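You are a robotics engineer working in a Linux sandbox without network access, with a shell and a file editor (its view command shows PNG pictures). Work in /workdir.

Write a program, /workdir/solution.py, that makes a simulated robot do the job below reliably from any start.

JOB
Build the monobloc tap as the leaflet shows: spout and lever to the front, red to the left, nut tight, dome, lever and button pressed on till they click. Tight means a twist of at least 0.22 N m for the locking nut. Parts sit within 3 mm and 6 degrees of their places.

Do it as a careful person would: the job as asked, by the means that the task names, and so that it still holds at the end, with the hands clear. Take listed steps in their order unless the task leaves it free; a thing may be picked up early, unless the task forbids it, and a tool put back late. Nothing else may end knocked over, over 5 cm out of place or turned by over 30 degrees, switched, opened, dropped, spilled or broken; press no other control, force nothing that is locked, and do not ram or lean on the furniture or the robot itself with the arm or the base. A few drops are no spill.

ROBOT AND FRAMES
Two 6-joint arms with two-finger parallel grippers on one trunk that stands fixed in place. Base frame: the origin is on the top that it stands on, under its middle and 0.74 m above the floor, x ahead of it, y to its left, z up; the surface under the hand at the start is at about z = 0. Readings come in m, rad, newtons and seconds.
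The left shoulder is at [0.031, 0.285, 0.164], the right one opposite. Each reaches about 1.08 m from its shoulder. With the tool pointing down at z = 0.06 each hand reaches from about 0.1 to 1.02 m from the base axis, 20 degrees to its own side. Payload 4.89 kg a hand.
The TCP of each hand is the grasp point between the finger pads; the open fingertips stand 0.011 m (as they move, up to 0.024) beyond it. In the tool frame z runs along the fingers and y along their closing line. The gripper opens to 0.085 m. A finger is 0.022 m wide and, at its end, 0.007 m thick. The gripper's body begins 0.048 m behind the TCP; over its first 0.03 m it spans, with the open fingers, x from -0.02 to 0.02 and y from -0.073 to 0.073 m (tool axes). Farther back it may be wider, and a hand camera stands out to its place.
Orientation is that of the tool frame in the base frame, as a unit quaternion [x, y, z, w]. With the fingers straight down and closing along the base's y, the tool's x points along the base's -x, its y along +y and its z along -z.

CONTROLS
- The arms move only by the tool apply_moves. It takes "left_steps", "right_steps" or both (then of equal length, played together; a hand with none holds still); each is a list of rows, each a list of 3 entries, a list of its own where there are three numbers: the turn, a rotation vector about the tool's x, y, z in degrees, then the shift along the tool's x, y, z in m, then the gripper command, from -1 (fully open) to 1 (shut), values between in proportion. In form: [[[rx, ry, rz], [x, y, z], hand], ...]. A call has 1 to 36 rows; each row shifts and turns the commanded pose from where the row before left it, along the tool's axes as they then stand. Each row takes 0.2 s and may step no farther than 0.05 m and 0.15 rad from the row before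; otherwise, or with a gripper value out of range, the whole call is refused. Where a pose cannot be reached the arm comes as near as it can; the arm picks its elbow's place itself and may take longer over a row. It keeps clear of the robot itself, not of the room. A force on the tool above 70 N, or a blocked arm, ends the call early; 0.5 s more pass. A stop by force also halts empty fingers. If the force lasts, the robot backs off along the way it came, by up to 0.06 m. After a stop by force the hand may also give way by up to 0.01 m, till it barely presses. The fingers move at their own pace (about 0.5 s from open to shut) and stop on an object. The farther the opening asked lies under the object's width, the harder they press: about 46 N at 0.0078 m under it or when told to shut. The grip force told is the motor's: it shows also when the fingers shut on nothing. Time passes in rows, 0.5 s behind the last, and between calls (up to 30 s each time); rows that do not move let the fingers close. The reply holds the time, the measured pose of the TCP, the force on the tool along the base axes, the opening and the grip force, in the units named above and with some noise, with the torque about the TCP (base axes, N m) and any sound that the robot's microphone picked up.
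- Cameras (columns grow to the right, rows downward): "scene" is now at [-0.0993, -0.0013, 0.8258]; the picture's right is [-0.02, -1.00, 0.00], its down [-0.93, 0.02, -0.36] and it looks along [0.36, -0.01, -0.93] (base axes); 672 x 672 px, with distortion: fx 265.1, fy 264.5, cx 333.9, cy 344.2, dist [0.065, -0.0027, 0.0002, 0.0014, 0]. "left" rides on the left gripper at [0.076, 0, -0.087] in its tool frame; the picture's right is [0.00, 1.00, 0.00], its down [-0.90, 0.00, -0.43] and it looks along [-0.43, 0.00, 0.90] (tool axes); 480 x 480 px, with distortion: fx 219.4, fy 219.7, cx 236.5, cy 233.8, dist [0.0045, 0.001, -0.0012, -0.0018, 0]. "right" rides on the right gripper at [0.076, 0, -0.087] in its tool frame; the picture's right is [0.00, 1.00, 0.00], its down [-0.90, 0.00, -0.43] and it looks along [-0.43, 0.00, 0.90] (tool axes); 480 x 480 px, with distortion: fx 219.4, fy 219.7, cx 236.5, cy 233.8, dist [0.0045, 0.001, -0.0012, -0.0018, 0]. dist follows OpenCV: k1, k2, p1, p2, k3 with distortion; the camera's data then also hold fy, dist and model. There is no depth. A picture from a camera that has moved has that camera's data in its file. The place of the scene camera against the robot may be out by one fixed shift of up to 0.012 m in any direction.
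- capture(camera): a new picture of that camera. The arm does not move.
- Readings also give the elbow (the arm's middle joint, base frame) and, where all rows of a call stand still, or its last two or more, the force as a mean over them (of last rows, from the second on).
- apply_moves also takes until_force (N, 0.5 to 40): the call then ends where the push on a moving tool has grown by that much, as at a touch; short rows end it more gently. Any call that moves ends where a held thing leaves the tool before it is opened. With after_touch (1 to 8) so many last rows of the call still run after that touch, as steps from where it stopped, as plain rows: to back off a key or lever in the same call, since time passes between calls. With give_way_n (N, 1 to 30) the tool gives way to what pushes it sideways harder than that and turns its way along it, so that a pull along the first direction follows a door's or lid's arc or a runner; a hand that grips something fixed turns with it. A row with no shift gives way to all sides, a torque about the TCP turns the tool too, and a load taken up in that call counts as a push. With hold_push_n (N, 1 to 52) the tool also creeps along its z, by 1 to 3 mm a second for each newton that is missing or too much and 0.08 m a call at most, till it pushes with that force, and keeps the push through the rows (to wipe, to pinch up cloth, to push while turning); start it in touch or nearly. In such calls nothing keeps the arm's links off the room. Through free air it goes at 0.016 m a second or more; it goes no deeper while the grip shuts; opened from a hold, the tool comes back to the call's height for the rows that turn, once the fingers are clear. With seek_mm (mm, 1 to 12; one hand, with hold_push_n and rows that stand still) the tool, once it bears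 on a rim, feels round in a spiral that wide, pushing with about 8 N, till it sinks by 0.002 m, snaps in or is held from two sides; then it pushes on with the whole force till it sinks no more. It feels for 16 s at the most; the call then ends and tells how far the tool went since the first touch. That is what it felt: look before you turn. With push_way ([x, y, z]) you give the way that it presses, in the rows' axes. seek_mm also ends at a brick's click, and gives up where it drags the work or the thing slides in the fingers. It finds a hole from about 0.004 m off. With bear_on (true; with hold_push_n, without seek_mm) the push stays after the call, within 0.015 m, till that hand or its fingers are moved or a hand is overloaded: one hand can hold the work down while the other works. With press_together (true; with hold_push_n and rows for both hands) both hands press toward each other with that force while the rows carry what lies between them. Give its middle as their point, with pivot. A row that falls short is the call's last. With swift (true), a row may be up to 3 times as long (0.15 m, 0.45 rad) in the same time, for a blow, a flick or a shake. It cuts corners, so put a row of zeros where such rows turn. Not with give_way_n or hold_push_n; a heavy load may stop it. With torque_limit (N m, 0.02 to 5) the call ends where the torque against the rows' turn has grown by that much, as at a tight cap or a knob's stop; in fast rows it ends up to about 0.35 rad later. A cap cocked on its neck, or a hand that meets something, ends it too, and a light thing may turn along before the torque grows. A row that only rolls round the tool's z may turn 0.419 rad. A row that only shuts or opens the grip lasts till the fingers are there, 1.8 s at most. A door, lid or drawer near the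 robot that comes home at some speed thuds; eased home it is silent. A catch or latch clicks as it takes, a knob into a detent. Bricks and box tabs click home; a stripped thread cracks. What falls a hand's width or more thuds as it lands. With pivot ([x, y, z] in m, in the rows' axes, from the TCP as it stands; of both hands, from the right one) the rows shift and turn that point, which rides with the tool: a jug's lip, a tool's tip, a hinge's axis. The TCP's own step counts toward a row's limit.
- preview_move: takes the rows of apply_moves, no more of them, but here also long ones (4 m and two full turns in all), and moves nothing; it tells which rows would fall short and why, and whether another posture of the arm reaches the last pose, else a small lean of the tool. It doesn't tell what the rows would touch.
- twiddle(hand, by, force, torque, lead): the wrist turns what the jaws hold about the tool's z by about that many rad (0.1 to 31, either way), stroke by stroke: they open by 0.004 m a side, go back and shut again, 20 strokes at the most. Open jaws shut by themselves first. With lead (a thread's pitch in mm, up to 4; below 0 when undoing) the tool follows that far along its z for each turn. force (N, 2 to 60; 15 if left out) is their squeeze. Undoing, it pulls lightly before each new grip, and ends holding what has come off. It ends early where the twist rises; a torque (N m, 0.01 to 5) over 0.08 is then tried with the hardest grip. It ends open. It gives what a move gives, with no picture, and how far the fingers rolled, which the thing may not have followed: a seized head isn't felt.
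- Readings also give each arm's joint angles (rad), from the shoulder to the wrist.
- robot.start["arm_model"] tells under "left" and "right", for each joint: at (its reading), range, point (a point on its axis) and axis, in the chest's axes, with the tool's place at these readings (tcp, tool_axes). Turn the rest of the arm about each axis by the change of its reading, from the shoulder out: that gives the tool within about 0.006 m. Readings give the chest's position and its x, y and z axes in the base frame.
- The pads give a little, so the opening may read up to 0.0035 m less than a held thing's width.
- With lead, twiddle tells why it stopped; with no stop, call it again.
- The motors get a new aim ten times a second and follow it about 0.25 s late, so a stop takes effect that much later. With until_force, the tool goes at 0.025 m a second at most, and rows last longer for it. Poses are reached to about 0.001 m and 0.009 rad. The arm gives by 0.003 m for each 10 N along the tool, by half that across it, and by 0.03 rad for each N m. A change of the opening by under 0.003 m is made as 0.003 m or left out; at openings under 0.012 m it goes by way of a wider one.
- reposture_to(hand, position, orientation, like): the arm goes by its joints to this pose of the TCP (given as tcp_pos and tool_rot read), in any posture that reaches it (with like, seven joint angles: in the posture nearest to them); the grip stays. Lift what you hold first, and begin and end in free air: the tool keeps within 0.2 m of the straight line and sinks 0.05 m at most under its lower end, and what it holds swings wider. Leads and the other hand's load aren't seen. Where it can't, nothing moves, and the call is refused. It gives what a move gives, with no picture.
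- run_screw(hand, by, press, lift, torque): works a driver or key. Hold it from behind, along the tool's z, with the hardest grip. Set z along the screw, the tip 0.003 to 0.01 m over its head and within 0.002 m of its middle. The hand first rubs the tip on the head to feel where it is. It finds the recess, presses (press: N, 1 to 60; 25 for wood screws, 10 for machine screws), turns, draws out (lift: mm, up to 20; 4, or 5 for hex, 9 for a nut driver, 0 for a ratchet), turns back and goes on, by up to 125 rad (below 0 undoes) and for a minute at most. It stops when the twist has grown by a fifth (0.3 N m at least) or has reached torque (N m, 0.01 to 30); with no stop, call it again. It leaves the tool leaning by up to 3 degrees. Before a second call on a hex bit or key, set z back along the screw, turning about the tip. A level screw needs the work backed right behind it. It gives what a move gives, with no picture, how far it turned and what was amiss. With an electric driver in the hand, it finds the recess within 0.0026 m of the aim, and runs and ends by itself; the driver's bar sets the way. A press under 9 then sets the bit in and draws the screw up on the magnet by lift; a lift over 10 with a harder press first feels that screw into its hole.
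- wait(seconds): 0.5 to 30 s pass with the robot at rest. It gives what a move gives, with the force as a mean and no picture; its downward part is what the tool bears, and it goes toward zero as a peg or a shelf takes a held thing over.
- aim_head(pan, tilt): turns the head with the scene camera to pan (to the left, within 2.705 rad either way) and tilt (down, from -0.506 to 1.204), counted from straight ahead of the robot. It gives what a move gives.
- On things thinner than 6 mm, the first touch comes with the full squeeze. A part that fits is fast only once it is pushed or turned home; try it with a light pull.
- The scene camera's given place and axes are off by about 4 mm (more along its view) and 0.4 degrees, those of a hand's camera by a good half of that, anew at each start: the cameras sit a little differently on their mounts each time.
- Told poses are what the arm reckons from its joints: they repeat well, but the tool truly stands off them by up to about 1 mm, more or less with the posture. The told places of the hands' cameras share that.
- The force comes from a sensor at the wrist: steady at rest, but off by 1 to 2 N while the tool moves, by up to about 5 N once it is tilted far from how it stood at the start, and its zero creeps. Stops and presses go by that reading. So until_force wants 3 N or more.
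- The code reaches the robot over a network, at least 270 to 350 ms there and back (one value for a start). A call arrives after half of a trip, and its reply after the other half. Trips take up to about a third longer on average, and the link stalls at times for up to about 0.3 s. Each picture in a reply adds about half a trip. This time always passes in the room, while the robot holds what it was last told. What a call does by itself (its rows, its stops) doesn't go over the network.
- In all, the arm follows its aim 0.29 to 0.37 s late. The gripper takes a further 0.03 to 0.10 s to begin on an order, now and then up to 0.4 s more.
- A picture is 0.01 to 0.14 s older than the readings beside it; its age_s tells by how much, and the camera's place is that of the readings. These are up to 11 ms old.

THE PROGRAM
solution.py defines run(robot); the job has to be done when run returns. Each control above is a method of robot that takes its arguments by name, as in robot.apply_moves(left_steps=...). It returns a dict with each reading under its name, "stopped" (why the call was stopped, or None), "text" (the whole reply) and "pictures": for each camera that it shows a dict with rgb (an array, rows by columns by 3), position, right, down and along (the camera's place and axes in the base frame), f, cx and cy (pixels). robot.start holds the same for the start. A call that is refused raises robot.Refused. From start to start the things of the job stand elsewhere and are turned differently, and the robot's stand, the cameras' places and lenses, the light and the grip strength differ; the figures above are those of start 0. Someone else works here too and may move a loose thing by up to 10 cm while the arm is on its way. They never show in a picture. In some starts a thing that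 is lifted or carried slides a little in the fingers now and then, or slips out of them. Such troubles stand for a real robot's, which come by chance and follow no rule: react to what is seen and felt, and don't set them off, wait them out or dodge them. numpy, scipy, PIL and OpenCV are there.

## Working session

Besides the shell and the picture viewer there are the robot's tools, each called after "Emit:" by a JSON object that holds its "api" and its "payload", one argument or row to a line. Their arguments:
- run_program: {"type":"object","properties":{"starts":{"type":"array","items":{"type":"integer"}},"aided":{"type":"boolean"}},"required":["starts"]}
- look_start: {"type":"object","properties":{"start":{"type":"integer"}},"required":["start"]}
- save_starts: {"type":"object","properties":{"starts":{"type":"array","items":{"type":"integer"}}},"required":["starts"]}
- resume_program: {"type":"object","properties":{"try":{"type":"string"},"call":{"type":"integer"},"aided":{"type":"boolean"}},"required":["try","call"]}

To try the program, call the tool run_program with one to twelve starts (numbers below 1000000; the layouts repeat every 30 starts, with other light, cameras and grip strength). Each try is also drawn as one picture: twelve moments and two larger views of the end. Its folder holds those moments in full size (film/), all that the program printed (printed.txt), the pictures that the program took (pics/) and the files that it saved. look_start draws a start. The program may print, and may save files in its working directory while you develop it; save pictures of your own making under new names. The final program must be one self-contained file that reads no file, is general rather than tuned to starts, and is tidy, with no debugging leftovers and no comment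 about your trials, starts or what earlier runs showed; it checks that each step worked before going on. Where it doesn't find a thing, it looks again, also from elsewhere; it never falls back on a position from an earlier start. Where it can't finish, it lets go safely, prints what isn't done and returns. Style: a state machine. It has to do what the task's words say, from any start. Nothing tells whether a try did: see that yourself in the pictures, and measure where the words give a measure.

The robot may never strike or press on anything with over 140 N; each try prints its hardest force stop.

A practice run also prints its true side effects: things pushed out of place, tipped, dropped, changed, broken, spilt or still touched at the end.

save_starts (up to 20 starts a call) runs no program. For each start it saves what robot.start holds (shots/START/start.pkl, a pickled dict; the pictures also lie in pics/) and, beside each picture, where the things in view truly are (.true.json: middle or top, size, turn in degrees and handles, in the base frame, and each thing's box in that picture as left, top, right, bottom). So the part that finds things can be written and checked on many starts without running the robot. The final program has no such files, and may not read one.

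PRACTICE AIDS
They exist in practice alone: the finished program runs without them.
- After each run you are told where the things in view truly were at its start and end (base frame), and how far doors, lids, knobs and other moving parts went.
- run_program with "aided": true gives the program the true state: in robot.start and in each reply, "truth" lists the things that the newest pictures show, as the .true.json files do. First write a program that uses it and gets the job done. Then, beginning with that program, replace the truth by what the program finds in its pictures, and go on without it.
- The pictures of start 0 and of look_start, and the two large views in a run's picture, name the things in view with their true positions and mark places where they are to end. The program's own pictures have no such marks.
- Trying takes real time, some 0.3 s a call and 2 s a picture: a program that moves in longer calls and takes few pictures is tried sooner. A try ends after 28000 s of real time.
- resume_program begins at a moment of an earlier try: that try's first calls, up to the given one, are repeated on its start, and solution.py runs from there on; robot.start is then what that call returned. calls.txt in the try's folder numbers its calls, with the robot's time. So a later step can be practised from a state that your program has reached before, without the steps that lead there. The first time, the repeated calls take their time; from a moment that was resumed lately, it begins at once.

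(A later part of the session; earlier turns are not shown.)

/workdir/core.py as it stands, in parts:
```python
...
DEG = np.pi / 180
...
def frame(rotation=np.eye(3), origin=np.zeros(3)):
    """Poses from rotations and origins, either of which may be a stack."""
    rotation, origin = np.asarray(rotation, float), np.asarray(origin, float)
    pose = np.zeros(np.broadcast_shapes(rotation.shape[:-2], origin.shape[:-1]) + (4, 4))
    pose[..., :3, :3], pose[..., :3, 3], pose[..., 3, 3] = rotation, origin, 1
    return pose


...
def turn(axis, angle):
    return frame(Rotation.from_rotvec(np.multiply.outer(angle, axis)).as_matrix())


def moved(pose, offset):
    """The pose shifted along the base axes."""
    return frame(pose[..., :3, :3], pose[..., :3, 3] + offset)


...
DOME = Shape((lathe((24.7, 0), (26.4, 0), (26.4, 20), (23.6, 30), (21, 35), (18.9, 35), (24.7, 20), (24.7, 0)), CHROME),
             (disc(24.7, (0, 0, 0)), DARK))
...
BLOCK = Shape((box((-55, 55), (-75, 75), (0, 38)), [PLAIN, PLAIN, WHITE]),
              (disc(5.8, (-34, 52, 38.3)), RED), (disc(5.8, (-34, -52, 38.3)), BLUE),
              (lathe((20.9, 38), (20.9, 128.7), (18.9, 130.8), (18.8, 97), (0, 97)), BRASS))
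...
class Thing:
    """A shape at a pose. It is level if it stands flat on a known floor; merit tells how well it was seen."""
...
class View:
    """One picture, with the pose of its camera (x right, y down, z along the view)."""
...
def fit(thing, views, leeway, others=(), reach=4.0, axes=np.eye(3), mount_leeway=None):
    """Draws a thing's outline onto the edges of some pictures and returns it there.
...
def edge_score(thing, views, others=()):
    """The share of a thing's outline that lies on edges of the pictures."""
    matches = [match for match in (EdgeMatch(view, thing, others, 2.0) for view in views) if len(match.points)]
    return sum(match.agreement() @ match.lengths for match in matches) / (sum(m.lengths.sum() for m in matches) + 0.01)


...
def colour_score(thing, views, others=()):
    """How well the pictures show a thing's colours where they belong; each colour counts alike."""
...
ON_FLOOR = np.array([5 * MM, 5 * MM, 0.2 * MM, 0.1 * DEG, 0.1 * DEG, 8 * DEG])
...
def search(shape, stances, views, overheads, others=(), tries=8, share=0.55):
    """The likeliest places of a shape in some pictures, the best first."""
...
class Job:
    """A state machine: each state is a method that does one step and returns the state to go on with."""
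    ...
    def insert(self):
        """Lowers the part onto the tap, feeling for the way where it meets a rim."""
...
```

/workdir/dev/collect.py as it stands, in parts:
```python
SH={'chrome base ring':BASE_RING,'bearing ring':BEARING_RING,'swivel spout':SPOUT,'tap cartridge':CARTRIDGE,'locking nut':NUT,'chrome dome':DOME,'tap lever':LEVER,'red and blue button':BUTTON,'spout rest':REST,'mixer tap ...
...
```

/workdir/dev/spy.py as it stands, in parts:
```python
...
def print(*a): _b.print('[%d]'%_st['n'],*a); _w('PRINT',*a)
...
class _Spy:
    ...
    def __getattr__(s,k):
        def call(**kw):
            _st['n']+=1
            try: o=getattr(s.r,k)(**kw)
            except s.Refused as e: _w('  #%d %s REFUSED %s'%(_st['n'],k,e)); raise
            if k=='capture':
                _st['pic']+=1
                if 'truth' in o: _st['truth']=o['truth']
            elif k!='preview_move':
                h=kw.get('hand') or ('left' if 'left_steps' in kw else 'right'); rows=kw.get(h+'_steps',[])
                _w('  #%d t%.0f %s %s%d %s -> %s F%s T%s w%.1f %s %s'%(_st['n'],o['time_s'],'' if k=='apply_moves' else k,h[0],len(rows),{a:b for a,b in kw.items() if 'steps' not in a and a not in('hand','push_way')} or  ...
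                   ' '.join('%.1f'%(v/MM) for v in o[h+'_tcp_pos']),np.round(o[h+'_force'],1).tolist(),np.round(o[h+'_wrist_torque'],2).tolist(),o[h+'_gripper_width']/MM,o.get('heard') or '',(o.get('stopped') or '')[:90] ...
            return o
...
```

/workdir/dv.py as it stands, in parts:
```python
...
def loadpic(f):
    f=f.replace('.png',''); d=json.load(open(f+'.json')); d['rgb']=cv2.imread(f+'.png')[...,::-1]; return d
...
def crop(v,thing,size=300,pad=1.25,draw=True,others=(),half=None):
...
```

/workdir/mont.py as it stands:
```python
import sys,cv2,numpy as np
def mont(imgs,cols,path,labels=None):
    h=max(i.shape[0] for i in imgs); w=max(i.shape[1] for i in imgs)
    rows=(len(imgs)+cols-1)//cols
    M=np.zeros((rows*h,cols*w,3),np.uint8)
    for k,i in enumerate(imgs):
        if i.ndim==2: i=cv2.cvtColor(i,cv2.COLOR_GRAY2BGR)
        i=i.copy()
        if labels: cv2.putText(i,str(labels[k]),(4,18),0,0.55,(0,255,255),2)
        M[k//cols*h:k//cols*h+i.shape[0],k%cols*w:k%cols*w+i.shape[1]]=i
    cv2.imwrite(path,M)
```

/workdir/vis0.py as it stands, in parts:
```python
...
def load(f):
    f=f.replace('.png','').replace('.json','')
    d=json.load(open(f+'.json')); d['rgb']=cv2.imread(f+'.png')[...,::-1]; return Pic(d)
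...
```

Emit:
{"api": "run_program", "payload": {
  "starts": [0,1],
  "aided": true
}}

```text
start 0: the program did not end by itself; ended at 37528 s after 18521 calls; force stops 0; side effects: none; picture: runs/018_start0/film.png
truly, at the start (base frame, m): chrome base ring middle [0.322, 0.32, 0.005], turned 58.0 degrees; bearing ring middle [0.137, 0.09, 0.004], turned 45.0 degrees; bearing ring middle [0.165, 0.187, 0.004], turned -154.0 degrees; swivel spout middle [0.33, -0.343, 0.056], turned -90.0 degrees; tap cartridge middle [0.208, -0.151, 0.033], turned 4.0 degrees; locking nut middle [0.338, 0.074, 0.013], turned -61.0 degrees; chrome dome middle [0.494, 0.193, 0.018], turned -175.0 degrees; tap lever middle [0.457, -0.457, 0.018], turned -66.0 degrees; red and blue button middle [0.174, -0.374, 0.005], turned -59.0 degrees; leaflet middle [0.599, -0.102, 0.133], turned -82.0 degrees
truly, at the end (base frame, m): chrome base ring middle [0.38, -0.135, 0.043], turned 23.0 degrees; bearing ring middle [0.38, -0.135, 0.11], turned 38.0 degrees; bearing ring middle [0.38, -0.135, 0.052], turned -159.0 degrees; swivel spout middle [0.314, -0.096, 0.102], turned -120.0 degrees; tap cartridge middle [0.38, -0.135, 0.133], turned -90.0 degrees; locking nut middle [0.38, -0.135, 0.134], turned -66.0 degrees; chrome dome middle [0.494, 0.193, 0.018], turned -175.0 degrees; tap lever middle [0.457, -0.457, 0.018], turned -66.0 degrees; red and blue button middle [0.174, -0.374, 0.005], turned -59.0 degrees; leaflet middle [0.599, -0.102, 0.133], turned -82.0 degrees; spout rest middle [0.329, -0.343, 0.031], turned -90.0 degrees; mixer tap carton middle [0.655, -0.565, 0.035], turned -93.0 degrees
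[100] spout: it doesn't go down
[636] locking nut: it slipped out of the fingers
[12733] dome: it doesn't show anywhere

start 1: the program ran to its end; ended at 1215 s after 572 calls; force stops 0; side effects: none; picture: runs/018_start1/film.png
truly, at the start (base frame, m): chrome base ring middle [0.468, 0.045, 0.005], turned 41.0 degrees; bearing ring middle [0.215, -0.065, 0.004], turned 100.0 degrees; bearing ring middle [0.167, 0.246, 0.004], turned 146.0 degrees; swivel spout middle [0.393, -0.186, 0.056], turned -100.0 degrees; tap cartridge middle [0.492, 0.164, 0.033], turned 153.0 degrees; locking nut middle [0.325, 0.077, 0.013], turned -113.0 degrees; chrome dome middle [0.329, 0.334, 0.018], turned -108.0 degrees; tap lever middle [0.492, -0.375, 0.018], turned 53.0 degrees; red and blue button middle [0.274, -0.327, 0.005], turned -3.0 degrees; leaflet middle [0.642, -0.028, 0.133], turned -94.0 degrees; spout rest middle [0.392, -0.186, 0.031], turned -100.0 degrees; mixer tap carton middle [0.655, -0.465, 0.035], turned -93.0 degrees
truly, at the end (base frame, m): chrome base ring middle [0.38, -0.035, 0.043], turned 7.0 degrees; bearing ring middle [0.38, -0.035, 0.11], turned 139.0 degrees; swivel spout middle [0.303, -0.034, 0.102], turned -91.0 degrees; tap cartridge middle [0.38, -0.035, 0.133], turned -90.0 degrees; locking nut middle [0.38, -0.035, 0.134], turned -64.0 degrees; chrome dome middle [0.381, 0.145, 0.018], turned -83.0 degrees; tap lever middle [0.492, -0.375, 0.018], turned 53.0 degrees; red and blue button middle [0.274, -0.327, 0.005], turned -3.0 degrees
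[146] cartridge: it slipped out of the fingers
[222] dome: it doesn't go down
[271] dome: it doesn't show anywhere
[326] dome: it doesn't show anywhere
[380] dome: it doesn't show anywhere
[429] dome: it doesn't show anywhere
[478] dome: it doesn't show anywhere
[525] dome: it doesn't show anywhere
[572] dome: it doesn't show anywhere
[572] Not done: dome, lever, button
```

```bash
cd /workdir; du -sh runs/018_start0; grep -v "^SCAN" runs/018_start1/log.txt | sed -n 1,235p | cut -c1-190 | awk 'NR>18' | head -120
```

```text
2.3G	runs/018_start0
== approach base ring #24 cpu15
  #25 t69  l5  -> 467.5 45.2 131.3 F[-0.3, -0.3, 0.2] T[0.05, -0.03, -0.01] w71.3  
== take base ring #26 cpu16
  #27 t71  l1  -> 468.3 44.0 131.2 F[-0.8, 0.0, 0.0] T[0.03, -0.1, -0.01] w71.3  
  #28 t76  l22 {'until_force': 7} -> 468.7 44.7 20.7 F[-0.5, 0.3, 0.6] T[-0.02, -0.07, 0.01] w71.3  
TAKE base(468.5 44.0 5.0 y0.3 t0.0 m0.48) base(468.3 45.2 5.1 y0.1 t0.0 m0.49) TRUE(468 45 5 y131 t0)
  #30 t78  l1  -> 468.5 44.7 20.7 F[-0.4, -0.2, 0.3] T[0.05, -0.03, 0.03] w71.3  
  #31 t80  l1  -> 468.6 44.8 20.6 F[-0.3, -0.4, 0.3] T[0.06, -0.02, 0.01] w71.3  
  #32 t81  l1  -> 467.6 45.4 20.7 F[-0.4, -0.4, 0.8] T[0.05, -0.08, 0.01] w71.3  
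  #33 t82  l1  -> 468.8 45.6 20.9 F[-0.5, -0.2, 0.7] T[0.02, -0.06, 0.0] w71.3  
  #34 t84  l2  -> 468.7 45.6 21.4 F[-0.5, -0.2, 0.3] T[0.03, -0.04, -0.01] w56.9  
INSPECT pic13 base(468.3 45.5 5.1 y-0.1 t0.3 m0.00) TRUE(468 46 5 y131 t0)
  #36 t86  l3  -> 468.5 44.9 41.4 F[-0.4, -0.2, -0.7] T[0.04, -0.05, -0.01] w56.9  
== bring base ring #36 cpu16
  #37 t90  l11  -> 380.4 -35.4 163.6 F[-0.2, -0.6, -0.2] T[0.1, -0.02, 0.0] w56.9  
INSPECT pic14 base(380.1 -35.2 147.3 y-35.2 t0.0 m0.00) TRUE(380 -34 147 y96 t0)
== insert base ring #38 cpu16
  #39 t94  l13 {'until_force': 5} -> 380.7 -35.5 100.8 F[-0.1, 0.4, -0.4] T[-0.06, -0.02, 0.03] w56.9  
FELT False 0.0795 TRUE(380 -34 147 y96 t0)
== release base ring #39 cpu16
  #40 t95  l2  -> 380.7 -35.6 100.9 F[-0.2, 0.3, 0.3] T[-0.04, -0.02, 0.02] w70.9  
== check base ring #40 cpu16
  #41 t97  l4  -> 380.8 -35.6 176.2 F[-0.2, 0.1, 0.1] T[0.0, -0.01, -0.01] w70.9  
  #42 t99  l2  -> 380.8 -35.6 176.0 F[-0.2, 0.0, 0.1] T[0.02, -0.02, -0.02] w85.3  
CHECK pic15 base(380.2 -35.1 42.6 y0.0 t0.1 m0.00) TRUE(380 -35 43 y97 t0)
== approach lower bearing ring #43 cpu16
  #44 t104  l14  -> 360.8 560.1 358.9 F[-0.1, -0.2, -0.2] T[0.04, -0.02, 0.02] w85.3  
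  #45 t107  r13  -> 213.6 -63.8 132.4 F[-0.7, -0.3, 0.0] T[0.05, -0.1, -0.02] w65.2  
== take lower bearing ring #46 cpu16
  #47 t114  r22 {'until_force': 7} -> 213.9 -63.5 21.7 F[-0.5, 0.3, 0.1] T[-0.04, -0.07, 0.01] w65.2  
TAKE ring(214.5 -63.8 4.2 y0.4 t0.0 m0.70) ring(215.0 -63.5 3.9 y0.1 t0.0 m0.47) TRUE(215 -65 4 y-170 t0) TRUE(167 246 4 y-124 t0)
  #49 t115  r1  -> 214.9 -63.8 22.1 F[-0.5, 0.3, 0.7] T[-0.03, -0.08, 0.02] w65.2  
  #50 t116  r1  -> 214.8 -63.8 22.1 F[-0.5, 0.0, 0.6] T[0.0, -0.08, 0.0] w65.2  
  #51 t118  r1  -> 214.8 -63.8 22.1 F[-0.5, -0.1, 0.7] T[0.01, -0.06, 0.01] w65.2  
  #52 t119  r1  -> 214.7 -63.6 21.1 F[-0.9, 0.1, 0.5] T[-0.01, -0.13, 0.0] w65.2  
  #53 t121  r2  -> 215.0 -63.3 21.6 F[-0.7, 0.0, 0.1] T[0.0, -0.11, 0.0] w50.0  
INSPECT pic18 ring(214.9 -63.5 3.9 y0.2 t0.5 m0.00) TRUE(215 -64 4 y-170 t0) TRUE(167 246 4 y-124 t0)
  #55 t123  r3  -> 215.0 -63.5 41.5 F[-0.5, 0.0, 0.2] T[0.01, -0.08, 0.0] w50.0  
== bring lower bearing ring #55 cpu17
  #56 t127  r13  -> 379.8 -33.7 162.4 F[-0.6, 0.2, 0.5] T[-0.04, -0.07, -0.02] w50.0  
INSPECT pic19 ring(379.7 -33.7 144.7 y-10.2 t0.2 m0.00) TRUE(379 -34 152 y-179 t0) TRUE(167 246 4 y-124 t0)
  #58 t129  r1  -> 379.4 -34.6 164.2 F[-1.0, 0.2, 0.2] T[-0.02, -0.14, -0.01] w50.0  
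  #59 t130  r1  -> 379.4 -34.6 164.2 F[-1.0, 0.0, -0.2] T[-0.01, -0.15, 0.0] w50.0  
  #60 t131  r1  -> 380.7 -34.6 164.3 F[-0.8, -0.5, -0.2] T[0.06, -0.12, -0.02] w50.0  
  #61 t132  r1  -> 379.6 -33.5 164.2 F[-1.0, 0.0, -0.3] T[0.0, -0.13, 0.0] w50.0  
== insert lower bearing ring #61 cpu17
  #62 t135  r14 {'until_force': 5} -> 379.8 -34.0 143.8 F[-0.1, -0.2, -0.2] T[0.03, -0.01, -0.01] w50.0  stopped in row 7 (right hand): the force on the tool changed by as much as was asked;
FELT True 0.1221 TRUE(379 -34 152 y-179 t0) TRUE(167 246 4 y-124 t0)
  #63 t148  r3 {'hold_push_n': 8, 'seek_mm': 5} -> 380.5 -34.7 91.4 F[-1.3, 0.2, 1.3] T[0.03, -0.11, -0.01] w50.0  stopped in row 3 (right hand): it sank and bears again, or is held from two
SOUGHT 0.0697 TRUE(379 -34 152 y-179 t0) TRUE(167 246 4 y-124 t0)
== release lower bearing ring #63 cpu17
  #64 t149  r2  -> 380.6 -34.7 91.4 F[-0.9, -0.3, 0.4] T[0.03, -0.13, 0.0] w64.8  
== check lower bearing ring #64 cpu17
  #65 t151  r4  -> 380.3 -35.0 176.4 F[-0.6, -0.3, 0.0] T[0.05, -0.08, -0.02] w64.8  
  #66 t153  r2  -> 380.2 -35.0 176.1 F[-0.5, -0.7, 0.1] T[0.1, -0.08, -0.02] w85.0  
CHECK pic20 ring(379.6 -34.3 51.6 y-0.4 t0.1 m0.00) TRUE(380 -35 52 y-178 t0) TRUE(167 246 4 y-124 t0)
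== approach spout #67 cpu17
  #68 t158  r18  -> 412.7 -189.3 167.6 F[-0.8, 0.2, 0.1] T[-0.02, -0.1, 0.0] w34.9  
== take spout #69 cpu17
  #70 t160  r1  -> 413.8 -189.3 167.6 F[-0.7, -0.1, 0.2] T[0.01, -0.1, 0.01] w34.9  
  #71 t161  r1  -> 412.7 -189.8 167.8 F[-0.5, 0.2, 0.3] T[-0.02, -0.04, 0.0] w34.9  
  #72 t166  r22 {'until_force': 7} -> 412.1 -188.2 57.7 F[-0.1, -0.3, 0.3] T[0.06, -0.01, 0.01] w34.9  
TAKE spout(392.9 -185.6 53.2 y-10.8 t0.8 m0.64 L) spout(392.1 -185.2 54.4 y-10.9 t0.7 m0.58 L) TRUE(393 -186 56 y-10 t0)
  #74 t168  r1  -> 412.1 -188.2 57.8 F[-0.8, -0.9, 0.5] T[0.13, -0.12, 0.0] w34.9  
  #75 t169  r1  -> 412.1 -189.2 58.6 F[-0.8, -0.3, 0.1] T[0.04, -0.11, 0.0] w34.9  
  #76 t170  r1  -> 412.2 -189.1 58.6 F[-0.7, 0.0, 0.0] T[0.0, -0.09, 0.0] w34.9  
  #77 t172  r1  -> 412.3 -189.0 58.6 F[-0.8, -0.6, 0.0] T[0.08, -0.1, -0.01] w34.9  
  #78 t174  r2  -> 412.3 -189.0 58.6 F[-0.3, -0.6, -0.3] T[0.11, -0.19, -0.01] w20.9  
INSPECT pic23 spout(392.1 -185.1 54.4 y-10.9 t0.6 m0.00) TRUE(393 -186 56 y-11 t0)
  #80 t176  r3  -> 412.8 -189.3 78.4 F[-0.8, 0.1, -4.0] T[-0.04, -0.17, -0.01] w20.9  
== bring spout #80 cpu17
  #81 t180  r13  -> 324.3 -33.4 191.4 F[-0.6, -0.6, -2.8] T[0.09, -0.17, -0.02] w20.9  
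INSPECT pic24 spout(303.8 -33.2 187.1 y-0.5 t0.6 m0.00) TRUE(305 -34 188 y0 t1)
  #83 t181  r1  -> 324.5 -33.9 192.5 F[-0.5, -0.4, -3.2] T[0.07, -0.14, -0.01] w20.9  
  #84 t182  r1  -> 324.6 -33.9 191.5 F[-0.6, -0.1, -3.3] T[0.02, -0.15, 0.0] w20.9  
  #85 t184  r1  -> 324.5 -33.8 191.6 F[-0.2, -0.3, -3.1] T[0.04, -0.09, 0.0] w20.9  
  #86 t185  r1  -> 324.6 -33.9 192.5 F[-0.7, -0.4, -3.3] T[0.07, -0.16, -0.02] w20.9  
== insert spout #86 cpu18
  #87 t187  r19 {'until_force': 5} -> 324.9 -34.5 178.6 F[-1.6, -0.6, -2.7] T[0.07, -0.17, 0.0] w20.9  stopped in row 5 (right hand): the force on the tool changed by as much as was asked; t
FELT True 0.1291 TRUE(305 -34 188 y0 t1)
  #88 t195  r3 {'hold_push_n': 8, 'seek_mm': 5} -> 322.9 -33.9 105.0 F[-1.1, -0.4, -1.8] T[0.07, -0.17, 0.0] w20.9  stopped in row 3 (right hand): it sank and bears again, or is held from tw
SOUGHT 0.0559 TRUE(305 -34 188 y0 t1)
== release spout #88 cpu18
  #89 t196  r2  -> 322.9 -33.9 105.0 F[-1.0, -0.7, -0.1] T[0.12, -0.14, 0.0] w34.9  
== check spout #89 cpu18
  #90 t198  r4  -> 322.5 -34.0 200.6 F[-0.3, -0.3, -0.3] T[0.05, -0.05, -0.03] w34.9  
  #91 t200  r2  -> 322.6 -34.0 200.3 F[-0.4, -0.2, -0.2] T[0.04, -0.06, -0.02] w85.3  
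CHECK pic25 spout(304.1 -33.9 100.5 y-0.4 t0.1 m0.00) TRUE(303 -34 102 y-1 t1)
== approach upper bearing ring #92 cpu18
  #93 t208  r25  -> 361.2 -560.4 359.5 F[-1.0, 0.1, -0.4] T[-0.02, -0.1, -0.01] w85.3  
  #94 t212  l11  -> 169.3 242.5 135.2 F[0.4, -0.8, 0.3] T[0.08, 0.05, 0.0] w65.2  
== take upper bearing ring #95 cpu20
  #96 t215  l1  -> 168.3 243.5 135.2 F[0.7, -0.3, 0.9] T[-0.02, 0.07, 0.04] w65.2  
  #97 t220  l22 {'until_force': 7} -> 167.6 243.4 24.7 F[0.4, -1.1, 1.0] T[0.07, 0.02, -0.02] w65.2  
TAKE ring(167.3 246.0 4.0 y-0.2 t0.0 m0.84) ring(167.5 245.5 3.8 y0.4 t0.0 m0.66) TRUE(380 -35 52 y-178 t0) TRUE(167 246 4 y-124 t0)
  #99 t222  l1  -> 168.8 243.2 23.7 F[0.1, -1.2, 0.8] T[0.11, 0.01, -0.02] w65.2  
  #100 t223  l1  -> 168.8 243.2 23.8 F[0.1, -1.0, 0.8] T[0.08, 0.01, -0.02] w65.2  
  #101 t226  l2  -> 168.7 243.5 25.0 F[-0.2, -0.5, 0.5] T[0.02, -0.04, -0.02] w50.8  
INSPECT pic28 ring(167.5 245.5 3.8 y0.2 t0.1 m0.00) TRUE(380 -35 52 y-178 t0) TRUE(167 246 4 y-124 t0)
  #103 t228  l3  -> 168.3 243.4 44.7 F[-0.3, -0.6, -0.2] T[0.06, -0.04, -0.07] w50.8  
== set_down upper bearing ring #103 cpu20
  #104 t231  l5  -> 220.4 147.8 44.6 F[-0.3, -0.2, 0.0] T[0.02, -0.04, -0.02] w50.8  
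  #105 t233  l5 {'until_force': 5} -> 220.7 147.8 24.7 F[0.1, -1.2, 1.2] T[0.1, -0.03, -0.02] w50.8  stopped in row 5 (left hand): the force on the tool changed by as much as was asked; the 
  #106 t235  l2  -> 220.7 147.9 24.6 F[0.0, -1.0, 0.5] T[0.09, -0.02, -0.01] w64.8  
  #107 t237  l5  -> 220.2 148.1 135.3 F[0.2, -1.1, 0.0] T[0.13, 0.01, -0.04] w64.8  
== approach upper bearing ring #108 cpu21
  #109 t240  l5  -> 219.4 151.0 132.1 F[0.4, -0.5, 0.2] T[0.06, 0.06, 0.01] w64.8  
== take upper bearing ring #110 cpu22
  #111 t246  l22 {'until_force': 7} -> 219.0 150.7 21.7 F[-0.6, -0.3, 0.5] T[0.03, -0.09, 0.01] w64.8  
TAKE ring(219.3 150.1 4.0 y0.1 t0.0 m0.69) ring(220.0 149.9 3.9 y0.5 t0.0 m0.47) TRUE(380 -35 52 y-178 t0) TRUE(219 150 4 y-124 t0)
  #113 t248  l1  -> 220.0 149.5 21.8 F[-1.0, 0.2, 0.3] T[-0.05, -0.12, 0.02] w64.8  
  #114 t249  l1  -> 220.0 150.6 21.9 F[-0.6, -0.1, -0.1] T[0.0, -0.06, 0.01] w64.8  
  #115 t250  l1  -> 220.2 149.4 21.7 F[-0.5, 0.3, 0.3] T[-0.07, -0.05, 0.01] w64.8  
  #116 t251  l1  -> 220.1 150.6 21.7 F[-0.3, -0.1, 0.8] T[0.0, -0.02, 0.0] w64.8  
  #117 t253  l2  -> 220.1 150.6 21.8 F[0.0, -0.4, 1.0] T[0.06, 0.01, 0.0] w50.8  
INSPECT pic32 ring(220.3 150.5 3.9 y0.7 t0.3 m0.00) TRUE(380 -35 52 y-178 t0) TRUE(220 151 4 y-124 t0)
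  #119 t255  l3  -> 220.0 150.6 41.8 F[-0.1, -0.3, -0.1] T[0.07, 0.01, 0.0] w50.8  
== bring upper bearing ring #119 cpu22
  #120 t260  l16  -> 380.4 -35.1 162.8 F[-0.1, 0.1, 0.1] T[-0.04, 0.0, 0.0] w50.8  
INSPECT pic33 ring(380.6 -35.3 144.9 y-4.7 t0.3 m0.00) TRUE(380 -35 52 y-178 t0) TRUE(380 -35 145 y-130 t1)
```

```bash
cd /workdir
sed -i "s/            _st\['n'\]+=1$/            _st['n']+=1\n            if _st['n']>750: raise SystemError('call cap')/" dev/spy.py; grep -n "call cap" dev/spy.py
cat > lg.py <<'E'
import sys,re
# lg.py run from_call to_call [-v]: compact log
f,a,b=sys.argv[1],int(sys.argv[2]),int(sys.argv[3]); v='-v' in sys.argv; n=0
for l in open('runs/%s/log.txt'%f):
    m=re.search(r'#(\d+)',l[:60])
    if m: n=int(m.group(1))
    if n>b: break
    if n<a: continue
    if l.startswith('  #'):
        if not v and not re.search(r'stopped|snap|REFUSED|twiddle|hold_push|thud|click|crack',l): continue
        l=re.sub(r'stopped in row (\d+) \(\w+ hand\): ',r'STOP\1 ',l); l=re.sub(r'the force on the tool changed.*','force',l); l=re.sub(r' T\[.*?\]','',l) if '-t' not in sys.argv else l
    if l.startswith('SCAN'):
        if '-s' not in sys.argv: continue
    print(l.rstrip()[:420 if l.startswith('SCAN') else 200])
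E
python3 lg.py 018_start1 121 235; echo; python3 lg.py 018_start0 85 175 | head -60
```

```text
25:            if _st['n']>750: raise SystemError('call cap')
== insert upper bearing ring #125 cpu22
  #126 t268  l8 {'until_force': 5} -> 380.3 -35.4 128.2 F[-1.1, -0.6, 2.8] w50.8  STOP8 force
FELT True 0.1063 TRUE(380 -35 52 y-178 t0) TRUE(380 -35 145 y-130 t1)
== release upper bearing ring #126 cpu22
== check upper bearing ring #127 cpu22
CHECK pic34 ring(380.2 -35.1 109.6 y0.0 t0.1 m0.00) TRUE(380 -35 52 y-178 t0) TRUE(380 -35 110 y-131 t1)
== approach cartridge #130 cpu22
== take cartridge #132 cpu22
TAKE cartridge(492.6 164.3 32.7 y-116.4 t0.0 m0.50) cartridge(492.9 163.9 32.6 y-117.8 t0.0 m0.33) TRUE(492 164 33 y-117 t0)
INSPECT pic37 cartridge(493.4 163.6 32.6 y-117.6 t0.2 m0.00) TRUE(493 164 33 y-117 t0)
== bring cartridge #145 cpu22
  #146 t301  l22  -> 426.6 45.5 216.0 F[-0.5, -0.1, 0.0] w0.0 thud STOP16 the held thing left the tool; the commanded pose is now the
PRINT cartridge: it slipped out of the fingers
== recover cartridge #146 cpu23
== locate cartridge #147 cpu23
== approach cartridge #153 cpu26
== take cartridge #155 cpu26
TAKE cartridge(440.0 71.2 32.8 y-62.1 t0.1 m0.61) cartridge(440.1 71.6 32.7 y-63.6 t0.1 m0.37) TRUE(440 72 33 y-62 t0)
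INSPECT pic43 cartridge(440.2 71.7 32.7 y-63.5 t0.2 m0.00) TRUE(440 72 33 y-63 t0)
== bring cartridge #164 cpu26
INSPECT pic44 cartridge(380.7 -35.3 175.0 y0.1 t0.1 m0.00) TRUE(381 -35 175 y1 t0)
== insert cartridge #168 cpu27
  #169 t340  l10 {'until_force': 5} -> 380.1 -35.2 174.2 F[-0.3, -0.6, 1.3] w9.4  STOP10 force
FELT True 0.0996 TRUE(381 -35 175 y1 t0)
== release cartridge #169 cpu27
== check cartridge #170 cpu27
CHECK pic45 cartridge(380.1 -35.2 132.6 y0.0 t0.1 m0.00) TRUE(380 -35 133 y0 t0)
== approach locking nut #173 cpu27
== take locking nut #175 cpu27
TAKE nut(325.2 77.5 13.2 y-52.4 t0.0 m0.72) nut(325.7 77.0 13.1 y-52.4 t0.0 m0.63) TRUE(325 77 13 y-23 t0)
INSPECT pic48 nut(325.9 76.8 13.1 y-52.5 t0.4 m0.00) TRUE(326 78 13 y-22 t0)
== bring locking nut #186 cpu27
INSPECT pic49 nut(379.3 -35.8 189.7 y-4.9 t0.0 m0.00) TRUE(379 -35 190 y25 t0)
== insert locking nut #190 cpu27
  #191 t377  l11 {'until_force': 5} -> 380.0 -35.3 165.1 F[-0.4, -0.9, 0.5] w31.7  STOP11 force
FELT True 0.1255 TRUE(379 -35 190 y25 t0)
== screw locking nut #191 cpu27
  #192 t444 twiddle l0 {'by': 24, 'force': 25, 'torque': 0.32, 'lead': 1.5} -> 379.8 -35.2 160.3 F[-0.3, -0.4, 0.0] w47.9
TWIDDLED 0.1255 0.1207 18.5000 TRUE(379 -35 190 y25 t0)
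  #193 t466 twiddle l0 {'by': 24, 'force': 25, 'torque': 0.32, 'lead': 1.5} -> 380.1 -35.4 160.8 F[0.4, 0.0, -0.1] w47.9  the twist at the wrist rose to the torque asked for
TWIDDLED 0.1255 0.1212 0.1570 TRUE(379 -35 190 y25 t0)
== release locking nut #193 cpu27
== check locking nut #194 cpu27
CHECK pic50 nut(380.2 -35.1 133.6 y0.0 t0.1 m0.00) TRUE(380 -35 134 y26 t0)
== approach dome #197 cpu28
== take dome #199 cpu28
TAKE dome(329.4 334.4 17.4 y0.2 t0.0 m0.56) dome(329.3 334.5 17.1 y1.0 t0.0 m0.47) TRUE(329 334 18 y-18 t0)
INSPECT pic53 dome(329.3 334.5 17.1 y0.7 t0.3 m0.00) TRUE(329 335 18 y-18 t0)
== bring dome #210 cpu28
INSPECT pic54 dome(381.2 -31.7 200.8 y-50.2 t0.9 m0.00) TRUE(375 -26 192 y-48 t73)
== insert dome #216 cpu29
  #217 t504  l13 {'until_force': 5} -> 379.9 -35.5 200.5 F[-0.4, -0.7, -0.2] w52.6  STOP4 force
FELT True 0.1718 TRUE(375 -26 192 y-48 t73)
  #218 t522  l3 {'hold_push_n': 8, 'seek_mm': 5} -> 383.1 -31.1 192.4 F[-5.7, 1.9, 8.6] w51.8
SOUGHT 0.1637 TRUE(375 -26 192 y-48 t73)
  #219 t524  l10 {'until_force': 5} -> 383.5 -31.1 191.7 F[0.2, -0.2, 0.2] w51.8  STOP2 force
FELT True 0.1630 TRUE(375 -26 192 y-48 t73)
  #220 t534  l3 {'hold_push_n': 8, 'seek_mm': 5} -> 380.4 -33.8 173.0 F[-0.2, 0.3, 0.9] w51.8  STOP3 it sank and bears again, or is held from two sides; the comm
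SOUGHT 0.1443 TRUE(375 -26 192 y-48 t73)
  #221 t535  l6 {'until_force': 5} -> 380.4 -33.9 173.0 F[-0.3, -0.4, 1.3] w51.8  STOP2 force
FELT True 0.1443 TRUE(375 -26 192 y-48 t73)
  #222 t546  l3 {'hold_push_n': 8, 'seek_mm': 5} -> 377.0 -30.7 158.8 F[-0.5, -0.3, 1.6] w51.8  STOP3 it sank and bears again, or is held from two sides; the comm
SOUGHT 0.1302 TRUE(375 -26 192 y-48 t73)
PRINT dome: it doesn't go down
== recover dome #222 cpu29
== set_down dome #223 cpu29
== approach dome #228 cpu31
== locate dome #228 cpu31

INSPECT pic23 spout(331.7 -343.0 55.9 y-0.1 t0.5 m0.00) TRUE(330 -343 56 y0 t0)
== bring spout #87 cpu16
INSPECT pic24 spout(304.0 -136.2 187.3 y0.2 t0.5 m0.00) TRUE(301 -136 182 y0 t9)
== insert spout #94 cpu17
  #95 t223  r19 {'until_force': 5} -> 326.3 -134.6 177.2 F[-0.8, 0.0, -3.0] w20.8  STOP6 force
FELT True 0.1283 TRUE(301 -136 182 y0 t9)
  #96 t232  r3 {'hold_push_n': 8, 'seek_mm': 5} -> 329.3 -134.7 132.0 F[-3.0, -1.0, 7.8] w20.8
SOUGHT 0.0919 TRUE(301 -136 182 y0 t9)
  #97 t233  r8 {'until_force': 5} -> 329.1 -134.7 132.0 F[-2.4, -0.2, 1.0] w20.8  STOP2 force
FELT True 0.0918 TRUE(301 -136 182 y0 t9)
  #98 t251  r3 {'hold_push_n': 8, 'seek_mm': 5} -> 324.9 -137.0 128.9 F[1.6, -1.9, 4.3] w20.8
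SOUGHT 0.0915 TRUE(301 -136 182 y0 t9)
  #99 t252  r8 {'until_force': 5} -> 324.5 -136.9 128.9 F[1.6, -0.7, 0.2] w20.8  STOP2 force
FELT True 0.0915 TRUE(301 -136 182 y0 t9)
  #100 t265  r3 {'hold_push_n': 8, 'seek_mm': 5} -> 328.2 -135.5 121.8 F[-0.4, -0.3, -0.4] w20.8  STOP3 it sank and bears again, or is held from two sides; the com
SOUGHT 0.0925 TRUE(301 -136 182 y0 t9)
PRINT spout: it doesn't go down
== recover spout #100 cpu17
== set_down spout #101 cpu17
== approach spout #106 cpu19
== approach spout #109 cpu19
== take spout #111 cpu22
TAKE spout(363.8 364.0 26.9 y30.6 t18.7 m0.68 L) spout(367.0 365.5 27.2 y30.4 t15.9 m0.43 L) TRUE(363 363 28 y30 t19)
INSPECT pic29 spout(366.9 365.7 27.2 y30.4 t16.0 m0.00) TRUE(362 363 28 y31 t19)
== set_down spout #122 cpu22
== approach spout #127 cpu24
== take spout #129 cpu26
TAKE spout(359.3 383.9 26.6 y30.3 t18.9 m0.69 L) spout(360.0 383.8 27.2 y30.0 t18.6 m0.49 L) TRUE(358 383 28 y30 t19)
INSPECT pic33 spout(360.2 383.7 27.1 y30.1 t19.0 m0.00) TRUE(359 383 28 y30 t19)
== set_down spout #141 cpu26
  #143 t359  l5 {'until_force': 5} -> 386.3 399.4 54.2 F[-0.9, 0.6, -1.5] w20.8  STOP5 force
== approach spout #146 cpu27
== take spout #148 cpu30
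TAKE spout(365.1 386.8 26.8 y30.8 t18.8 m0.71 L) spout(364.0 386.1 28.7 y30.3 t17.8 m0.47 L) TRUE(364 386 28 y31 t19)
INSPECT pic37 spout(363.8 386.4 28.6 y30.5 t18.0 m0.00) TRUE(364 386 28 y31 t19)
== set_down spout #157 cpu30
  #159 t389  l5 {'until_force': 5} -> 388.8 401.6 50.3 F[-0.6, 1.0, -1.9] w20.8  STOP5 force
== approach spout #162 cpu32
== take spout #164 cpu34
TAKE spout(365.7 388.3 26.3 y30.4 t18.9 m0.69 L) spout(365.9 388.3 27.2 y30.2 t18.6 m0.50 L) TRUE(364 387 28 y30 t19)
INSPECT pic41 spout(365.7 388.7 27.1 y30.2 t18.8 m0.00) TRUE(364 388 28 y30 t19)
== set_down spout #175 cpu34
```

```bash
cd /workdir && ls runs/018_start0/pics | head -8; python3 - <<'E'
import glob,os,shutil
# keep only the first 130 pictures of the runaway try
for f in sorted(glob.glob('/workdir/runs/018_start0/pics/*')):
    n=int(os.path.basename(f).split('_')[0])
    if n>900: os.remove(f)
E
du -sh runs/018_start0; ls -la runs/018_start0 | head -20
cat >> dv.py <<'E'
SH['block']=BLOCK
class Ev:
    """events of a spied run"""
    def __init__(s,run):
        s.run='/workdir/runs/'+run; s.ev=pickle.load(open(s.run+'/events.pkl','rb'))
        s.files=sorted([f for f in glob.glob(s.run+'/pics/*.png') if '/000_' not in f],key=lambda f:int(os.path.basename(f).split('_')[0]))
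    def un(s,x):
        if isinstance(x,tuple) and x and isinstance(x[0],str) and x[0]=='thing': return Thing(SH[x[1]],x[2],x[3],x[4])
        if isinstance(x,tuple) and x and isinstance(x[0],str) and x[0]=='view':
            v=View(loadpic(s.files[x[1]-1]),opening=x[3]); v.pose=x[2]; v.n=x[1]; v.op=x[3]; return v
        if isinstance(x,list): return [s.un(y) for y in x]
        return x
    def get(s,label,pics=None):
        for l,part,pic,a,bench,pose,mount,truth in s.ev:
            if l==label and pic<=len(s.files) and (pics is None or pic in pics):
                yield dict(part=part,pic=pic,a=s.un(a),bench=s.un(bench),pose=pose,mount=mount,truth=truth)
def trues(e,shape): return [t for t in e['truth'] if SH.get(t['name']) is shape]
E
cat > /tmp/a.py <<'E'
import sys; sys.path.insert(0,'/workdir')
from dv import *
ims=[];L=[]
for run,pics in (('018_start1',(14,19,24,33,44,49,54)),('018_start0',(24,))):
    for e in Ev(run).get('inspect',pics):
        v,t=e['a']; ims.append(crop(v,t,370,half=130)); L.append(e['part'])
mont(ims,4,'v/a.png',L)
E
python3 /tmp/a.py
```

```text
000_left.json
000_left.png
000_right.json
000_right.png
000_scene.json
000_scene.png
005_left.json
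005_left.png
86M	runs/018_start0
total 21948
drwxr-xr-x  4 agent agent     4096 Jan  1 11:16 .
drwxr-xr-x 31 agent agent     4096 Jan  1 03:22 ..
-rw-r--r--  1 agent agent   465608 Jan  1  1970 calls.txt
-rw-r--r--  1 agent agent 18125178 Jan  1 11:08 events.pkl
drwxr-xr-x  2 agent agent     4096 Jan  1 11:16 film
-rw-r--r--  1 agent agent  1094444 Jan  1  1970 film.png
-rw-r--r--  1 agent agent  2068631 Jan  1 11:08 log.txt
drwxr-xr-x  2 agent agent   602112 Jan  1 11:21 pics
-rw-r--r--  1 agent agent      120 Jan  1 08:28 printed.txt
-rw-r--r--  1 agent agent    81711 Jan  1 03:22 solution.py
```

View /workdir/v/a.png

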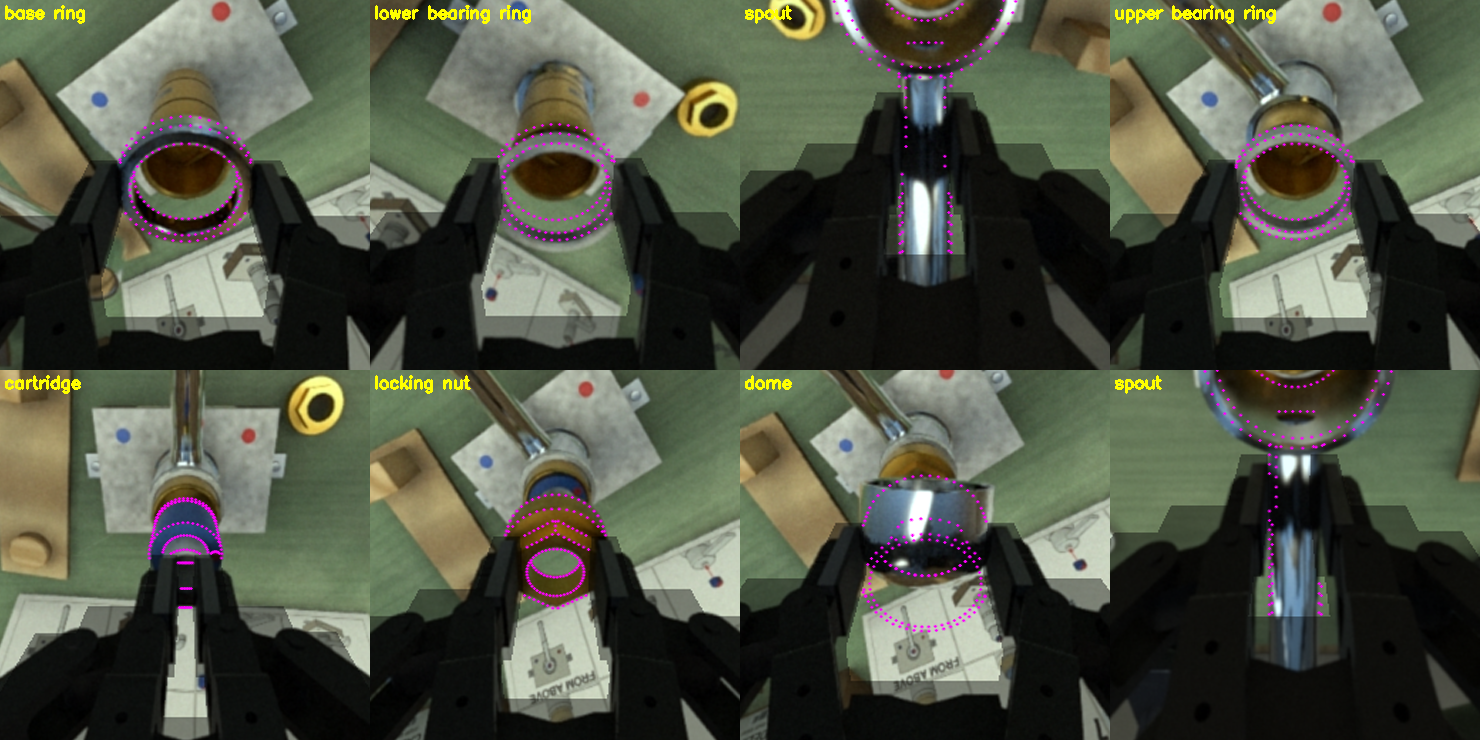

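```bash
cd /workdir && python3 lg.py 018_start1 223 250 -s | sed -E 's/(lever|button|ring|nut|cartridge)\([^)]*\) ?//g' | head -14; python3 lg.py 018_start0 700 790 -s | sed -E 's/(lever|button|ring|nut|cartridge)\([^)]*\) ?//g' | tail -22 | cut -c1-150
```

```text
== set_down dome #223 cpu29
SCAN [pic55] [] 0.3000 TRUE(381 145 18 y7 t180)
== approach dome #228 cpu31
== locate dome #228 cpu31
SCAN [pic56] [] 0.2000 TRUE(381 145 18 y7 t180)
SCAN [pic57] [] 0.2000 TRUE(381 145 18 y7 t180)
SCAN [pic58] [] 0.3000 TRUE(381 145 18 y7 t180)
SCAN [pic59] [] 0.3000 TRUE(381 145 18 y7 t180)
SCAN [pic60] [] 0.3000 TRUE(381 145 18 y7 t180)
SCAN [pic61] [] 0.2000 TRUE(381 145 18 y7 t180)
SCAN [pic62] [] 0.3000 TRUE(381 145 18 y7 t180)
SCAN [pic63] [] 0.3000 TRUE(381 145 18 y7 t180)
SCAN [pic64] [] 0.2000 TRUE(381 145 18 y7 t180)
SCAN [pic65] [] 0.3000 TRUE(381 145 18 y7 t180)
SCAN [pic198 pic199] [dome(492.7 193.1 17.8 y-1.2 t0.0 m0.45)] 0.5000 TRUE(494 193 18 y-85 t0)
SCAN [pic200] [dome(494.3 192.6 17.5 y5.7 t0.0 m0.42)] 0.3000 TRUE(494 193 18 y-85 t0)
SCAN [pic201 pic202] [dome(492.8 193.3 17.5 y6.5 t0.0 m0.60) ] 0.0000 TRUE(494 193 18 y-85 t0)
== approach dome #763 cpu134
SCAN [pic203] [dome(493.2 192.9 17.5 y6.5 t0.0 m0.35)] 0.3000 TRUE(494 193 18 y-85 t0)
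== locate dome #765 cpu135
SCAN [pic204] [dome(493.5 193.5 17.5 y6.8 t0.0 m0.37)] 0.3000 TRUE(494 193 18 y-85 t0)
SCAN [pic205 pic206] [dome(492.8 193.8 17.7 y7.5 t0.0 m0.48) ] 0.0000 TRUE(494 193 18 y-85 t0)
== approach dome #771 cpu136
SCAN [pic207] [] 0.3000 TRUE(494 193 18 y-85 t0)
== locate dome #773 cpu136
SCAN [pic208] [dome(493.5 193.4 17.5 y-0.4 t0.0 m0.38)] 0.3000 TRUE(494 193 18 y-85 t0)
SCAN [pic209 pic210] [dome(492.8 193.8 17.6 y0.0 t0.0 m0.48) ] 0.0000 TRUE(494 193 18 y-85 t0)
== approach dome #779 cpu137
SCAN [pic211] [dome(493.4 193.4 17.5 y-1.0 t0.0 m0.35)] 0.3000 TRUE(494 193 18 y-85 t0)
== locate dome #781 cpu138
SCAN [pic212] [dome(493.7 193.6 17.5 y-1.0 t0.0 m0.38)] 0.3000 TRUE(494 193 18 y-85 t0)
SCAN [pic213 pic214] [dome(492.7 193.8 17.6 y-2.1 t0.0 m0.48) ] 0.0000 TRUE(494 193 18 y-85 t0)
== approach dome #787 cpu139
SCAN [pic215] [dome(493.3 193.3 17.6 y-2.5 t0.0 m0.37)] 0.3000 TRUE(494 193 18 y-85 t0)
== locate dome #789 cpu139
SCAN [pic216] [dome(493.6 194.0 17.5 y-1.8 t0.0 m0.37)] 0.3000 TRUE(494 193 18 y-85 t0)
```

```bash
cd /workdir && cat > /tmp/a.py <<'E'
import sys; sys.path.insert(0,'/workdir')
from dv import *
ims=[];L=[]
for run,pics in (('018_start1',(52,55,56,57)),('018_start0',(78,79,80,81,82,83))):
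    for e in Ev(run).get('scan',pics):
        for t in trues(e,DOME):
            th=Thing(DOME,moved(turn(Y,t['tilt']*DEG),t['centre'])@frame(origin=-DOME.middle))
            v=e['a'][0][-1]; th=fit(th,[v],ON_FLOOR)
            ims+=[crop(v,th,245,draw=False),crop(v,th,245)]; L+=[e['pic'],'%.2f %.2f'%(edge_score(th,[v]),colour_score(th,[v]))]
mont(ims[:18],6,'v/a.png',L)
E
python3 /tmp/a.py
```

```text
(no output)
```

View /workdir/v/a.png

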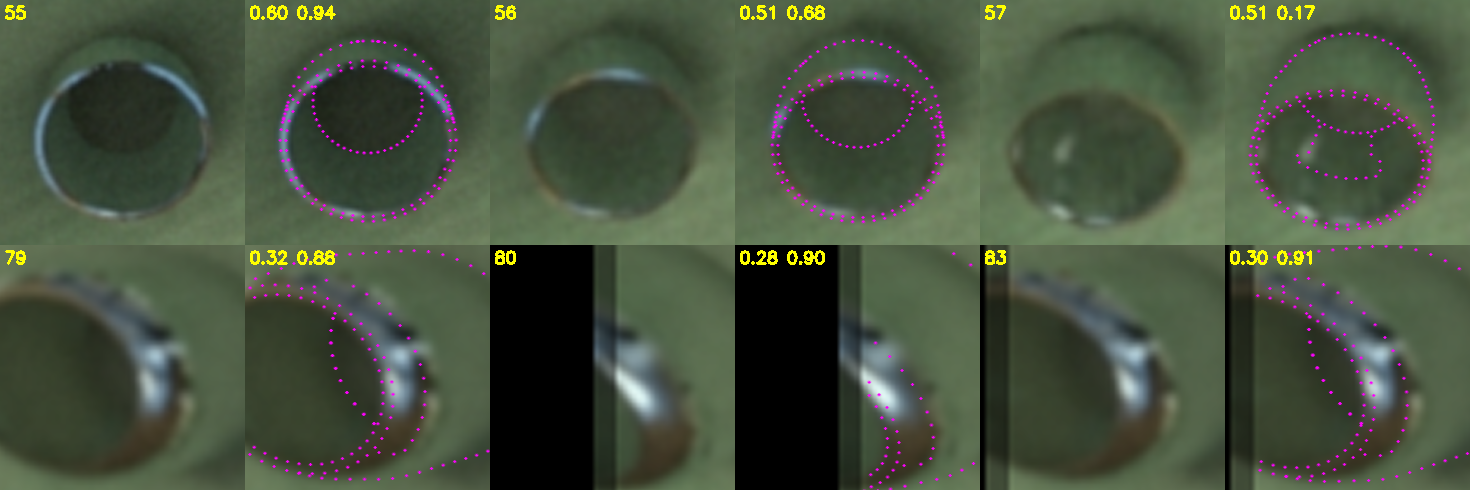

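```bash
cd /workdir && cat > /tmp/a.py <<'E'
import sys; sys.path.insert(0,'/workdir')
from dv import *
ims=[];L=[]
E=Ev('018_start1'); ins={e['pic']:e for e in E.get('inspect')}
for e in E.get('take',(12,17,36,47,52)):
    b,t=e['a']; v=View(loadpic(E.files[e['pic']-1]),e['mount'],{12:.0713,17:.065,36:.0228,47:.0455,52:.0667}[e['pic']])
    ims+=[crop(v,t,365,draw=False,pad=1.1),crop(v,t,365,pad=1.1)]; L+=[e['pic'],'%.2f %.2f'%(edge_score(t,[v]),colour_score(t,[v]))]
E=Ev('018_start0')
for e in E.get('scan',(203,)):
    v=e['a'][0][0]; t=[t for t in e['a'][1] if t.shape is DOME][0]
    ims+=[crop(v,t,365,draw=False,pad=1.1),crop(v,t,365,pad=1.1)]; L+=[e['pic'],'%.2f %.2f'%(edge_score(t,[v]),colour_score(t,[v]))]
mont(ims,4,'v/a.png',L)
E
python3 /tmp/a.py 2>&1 | tail -3
```

```text
(no output)
```

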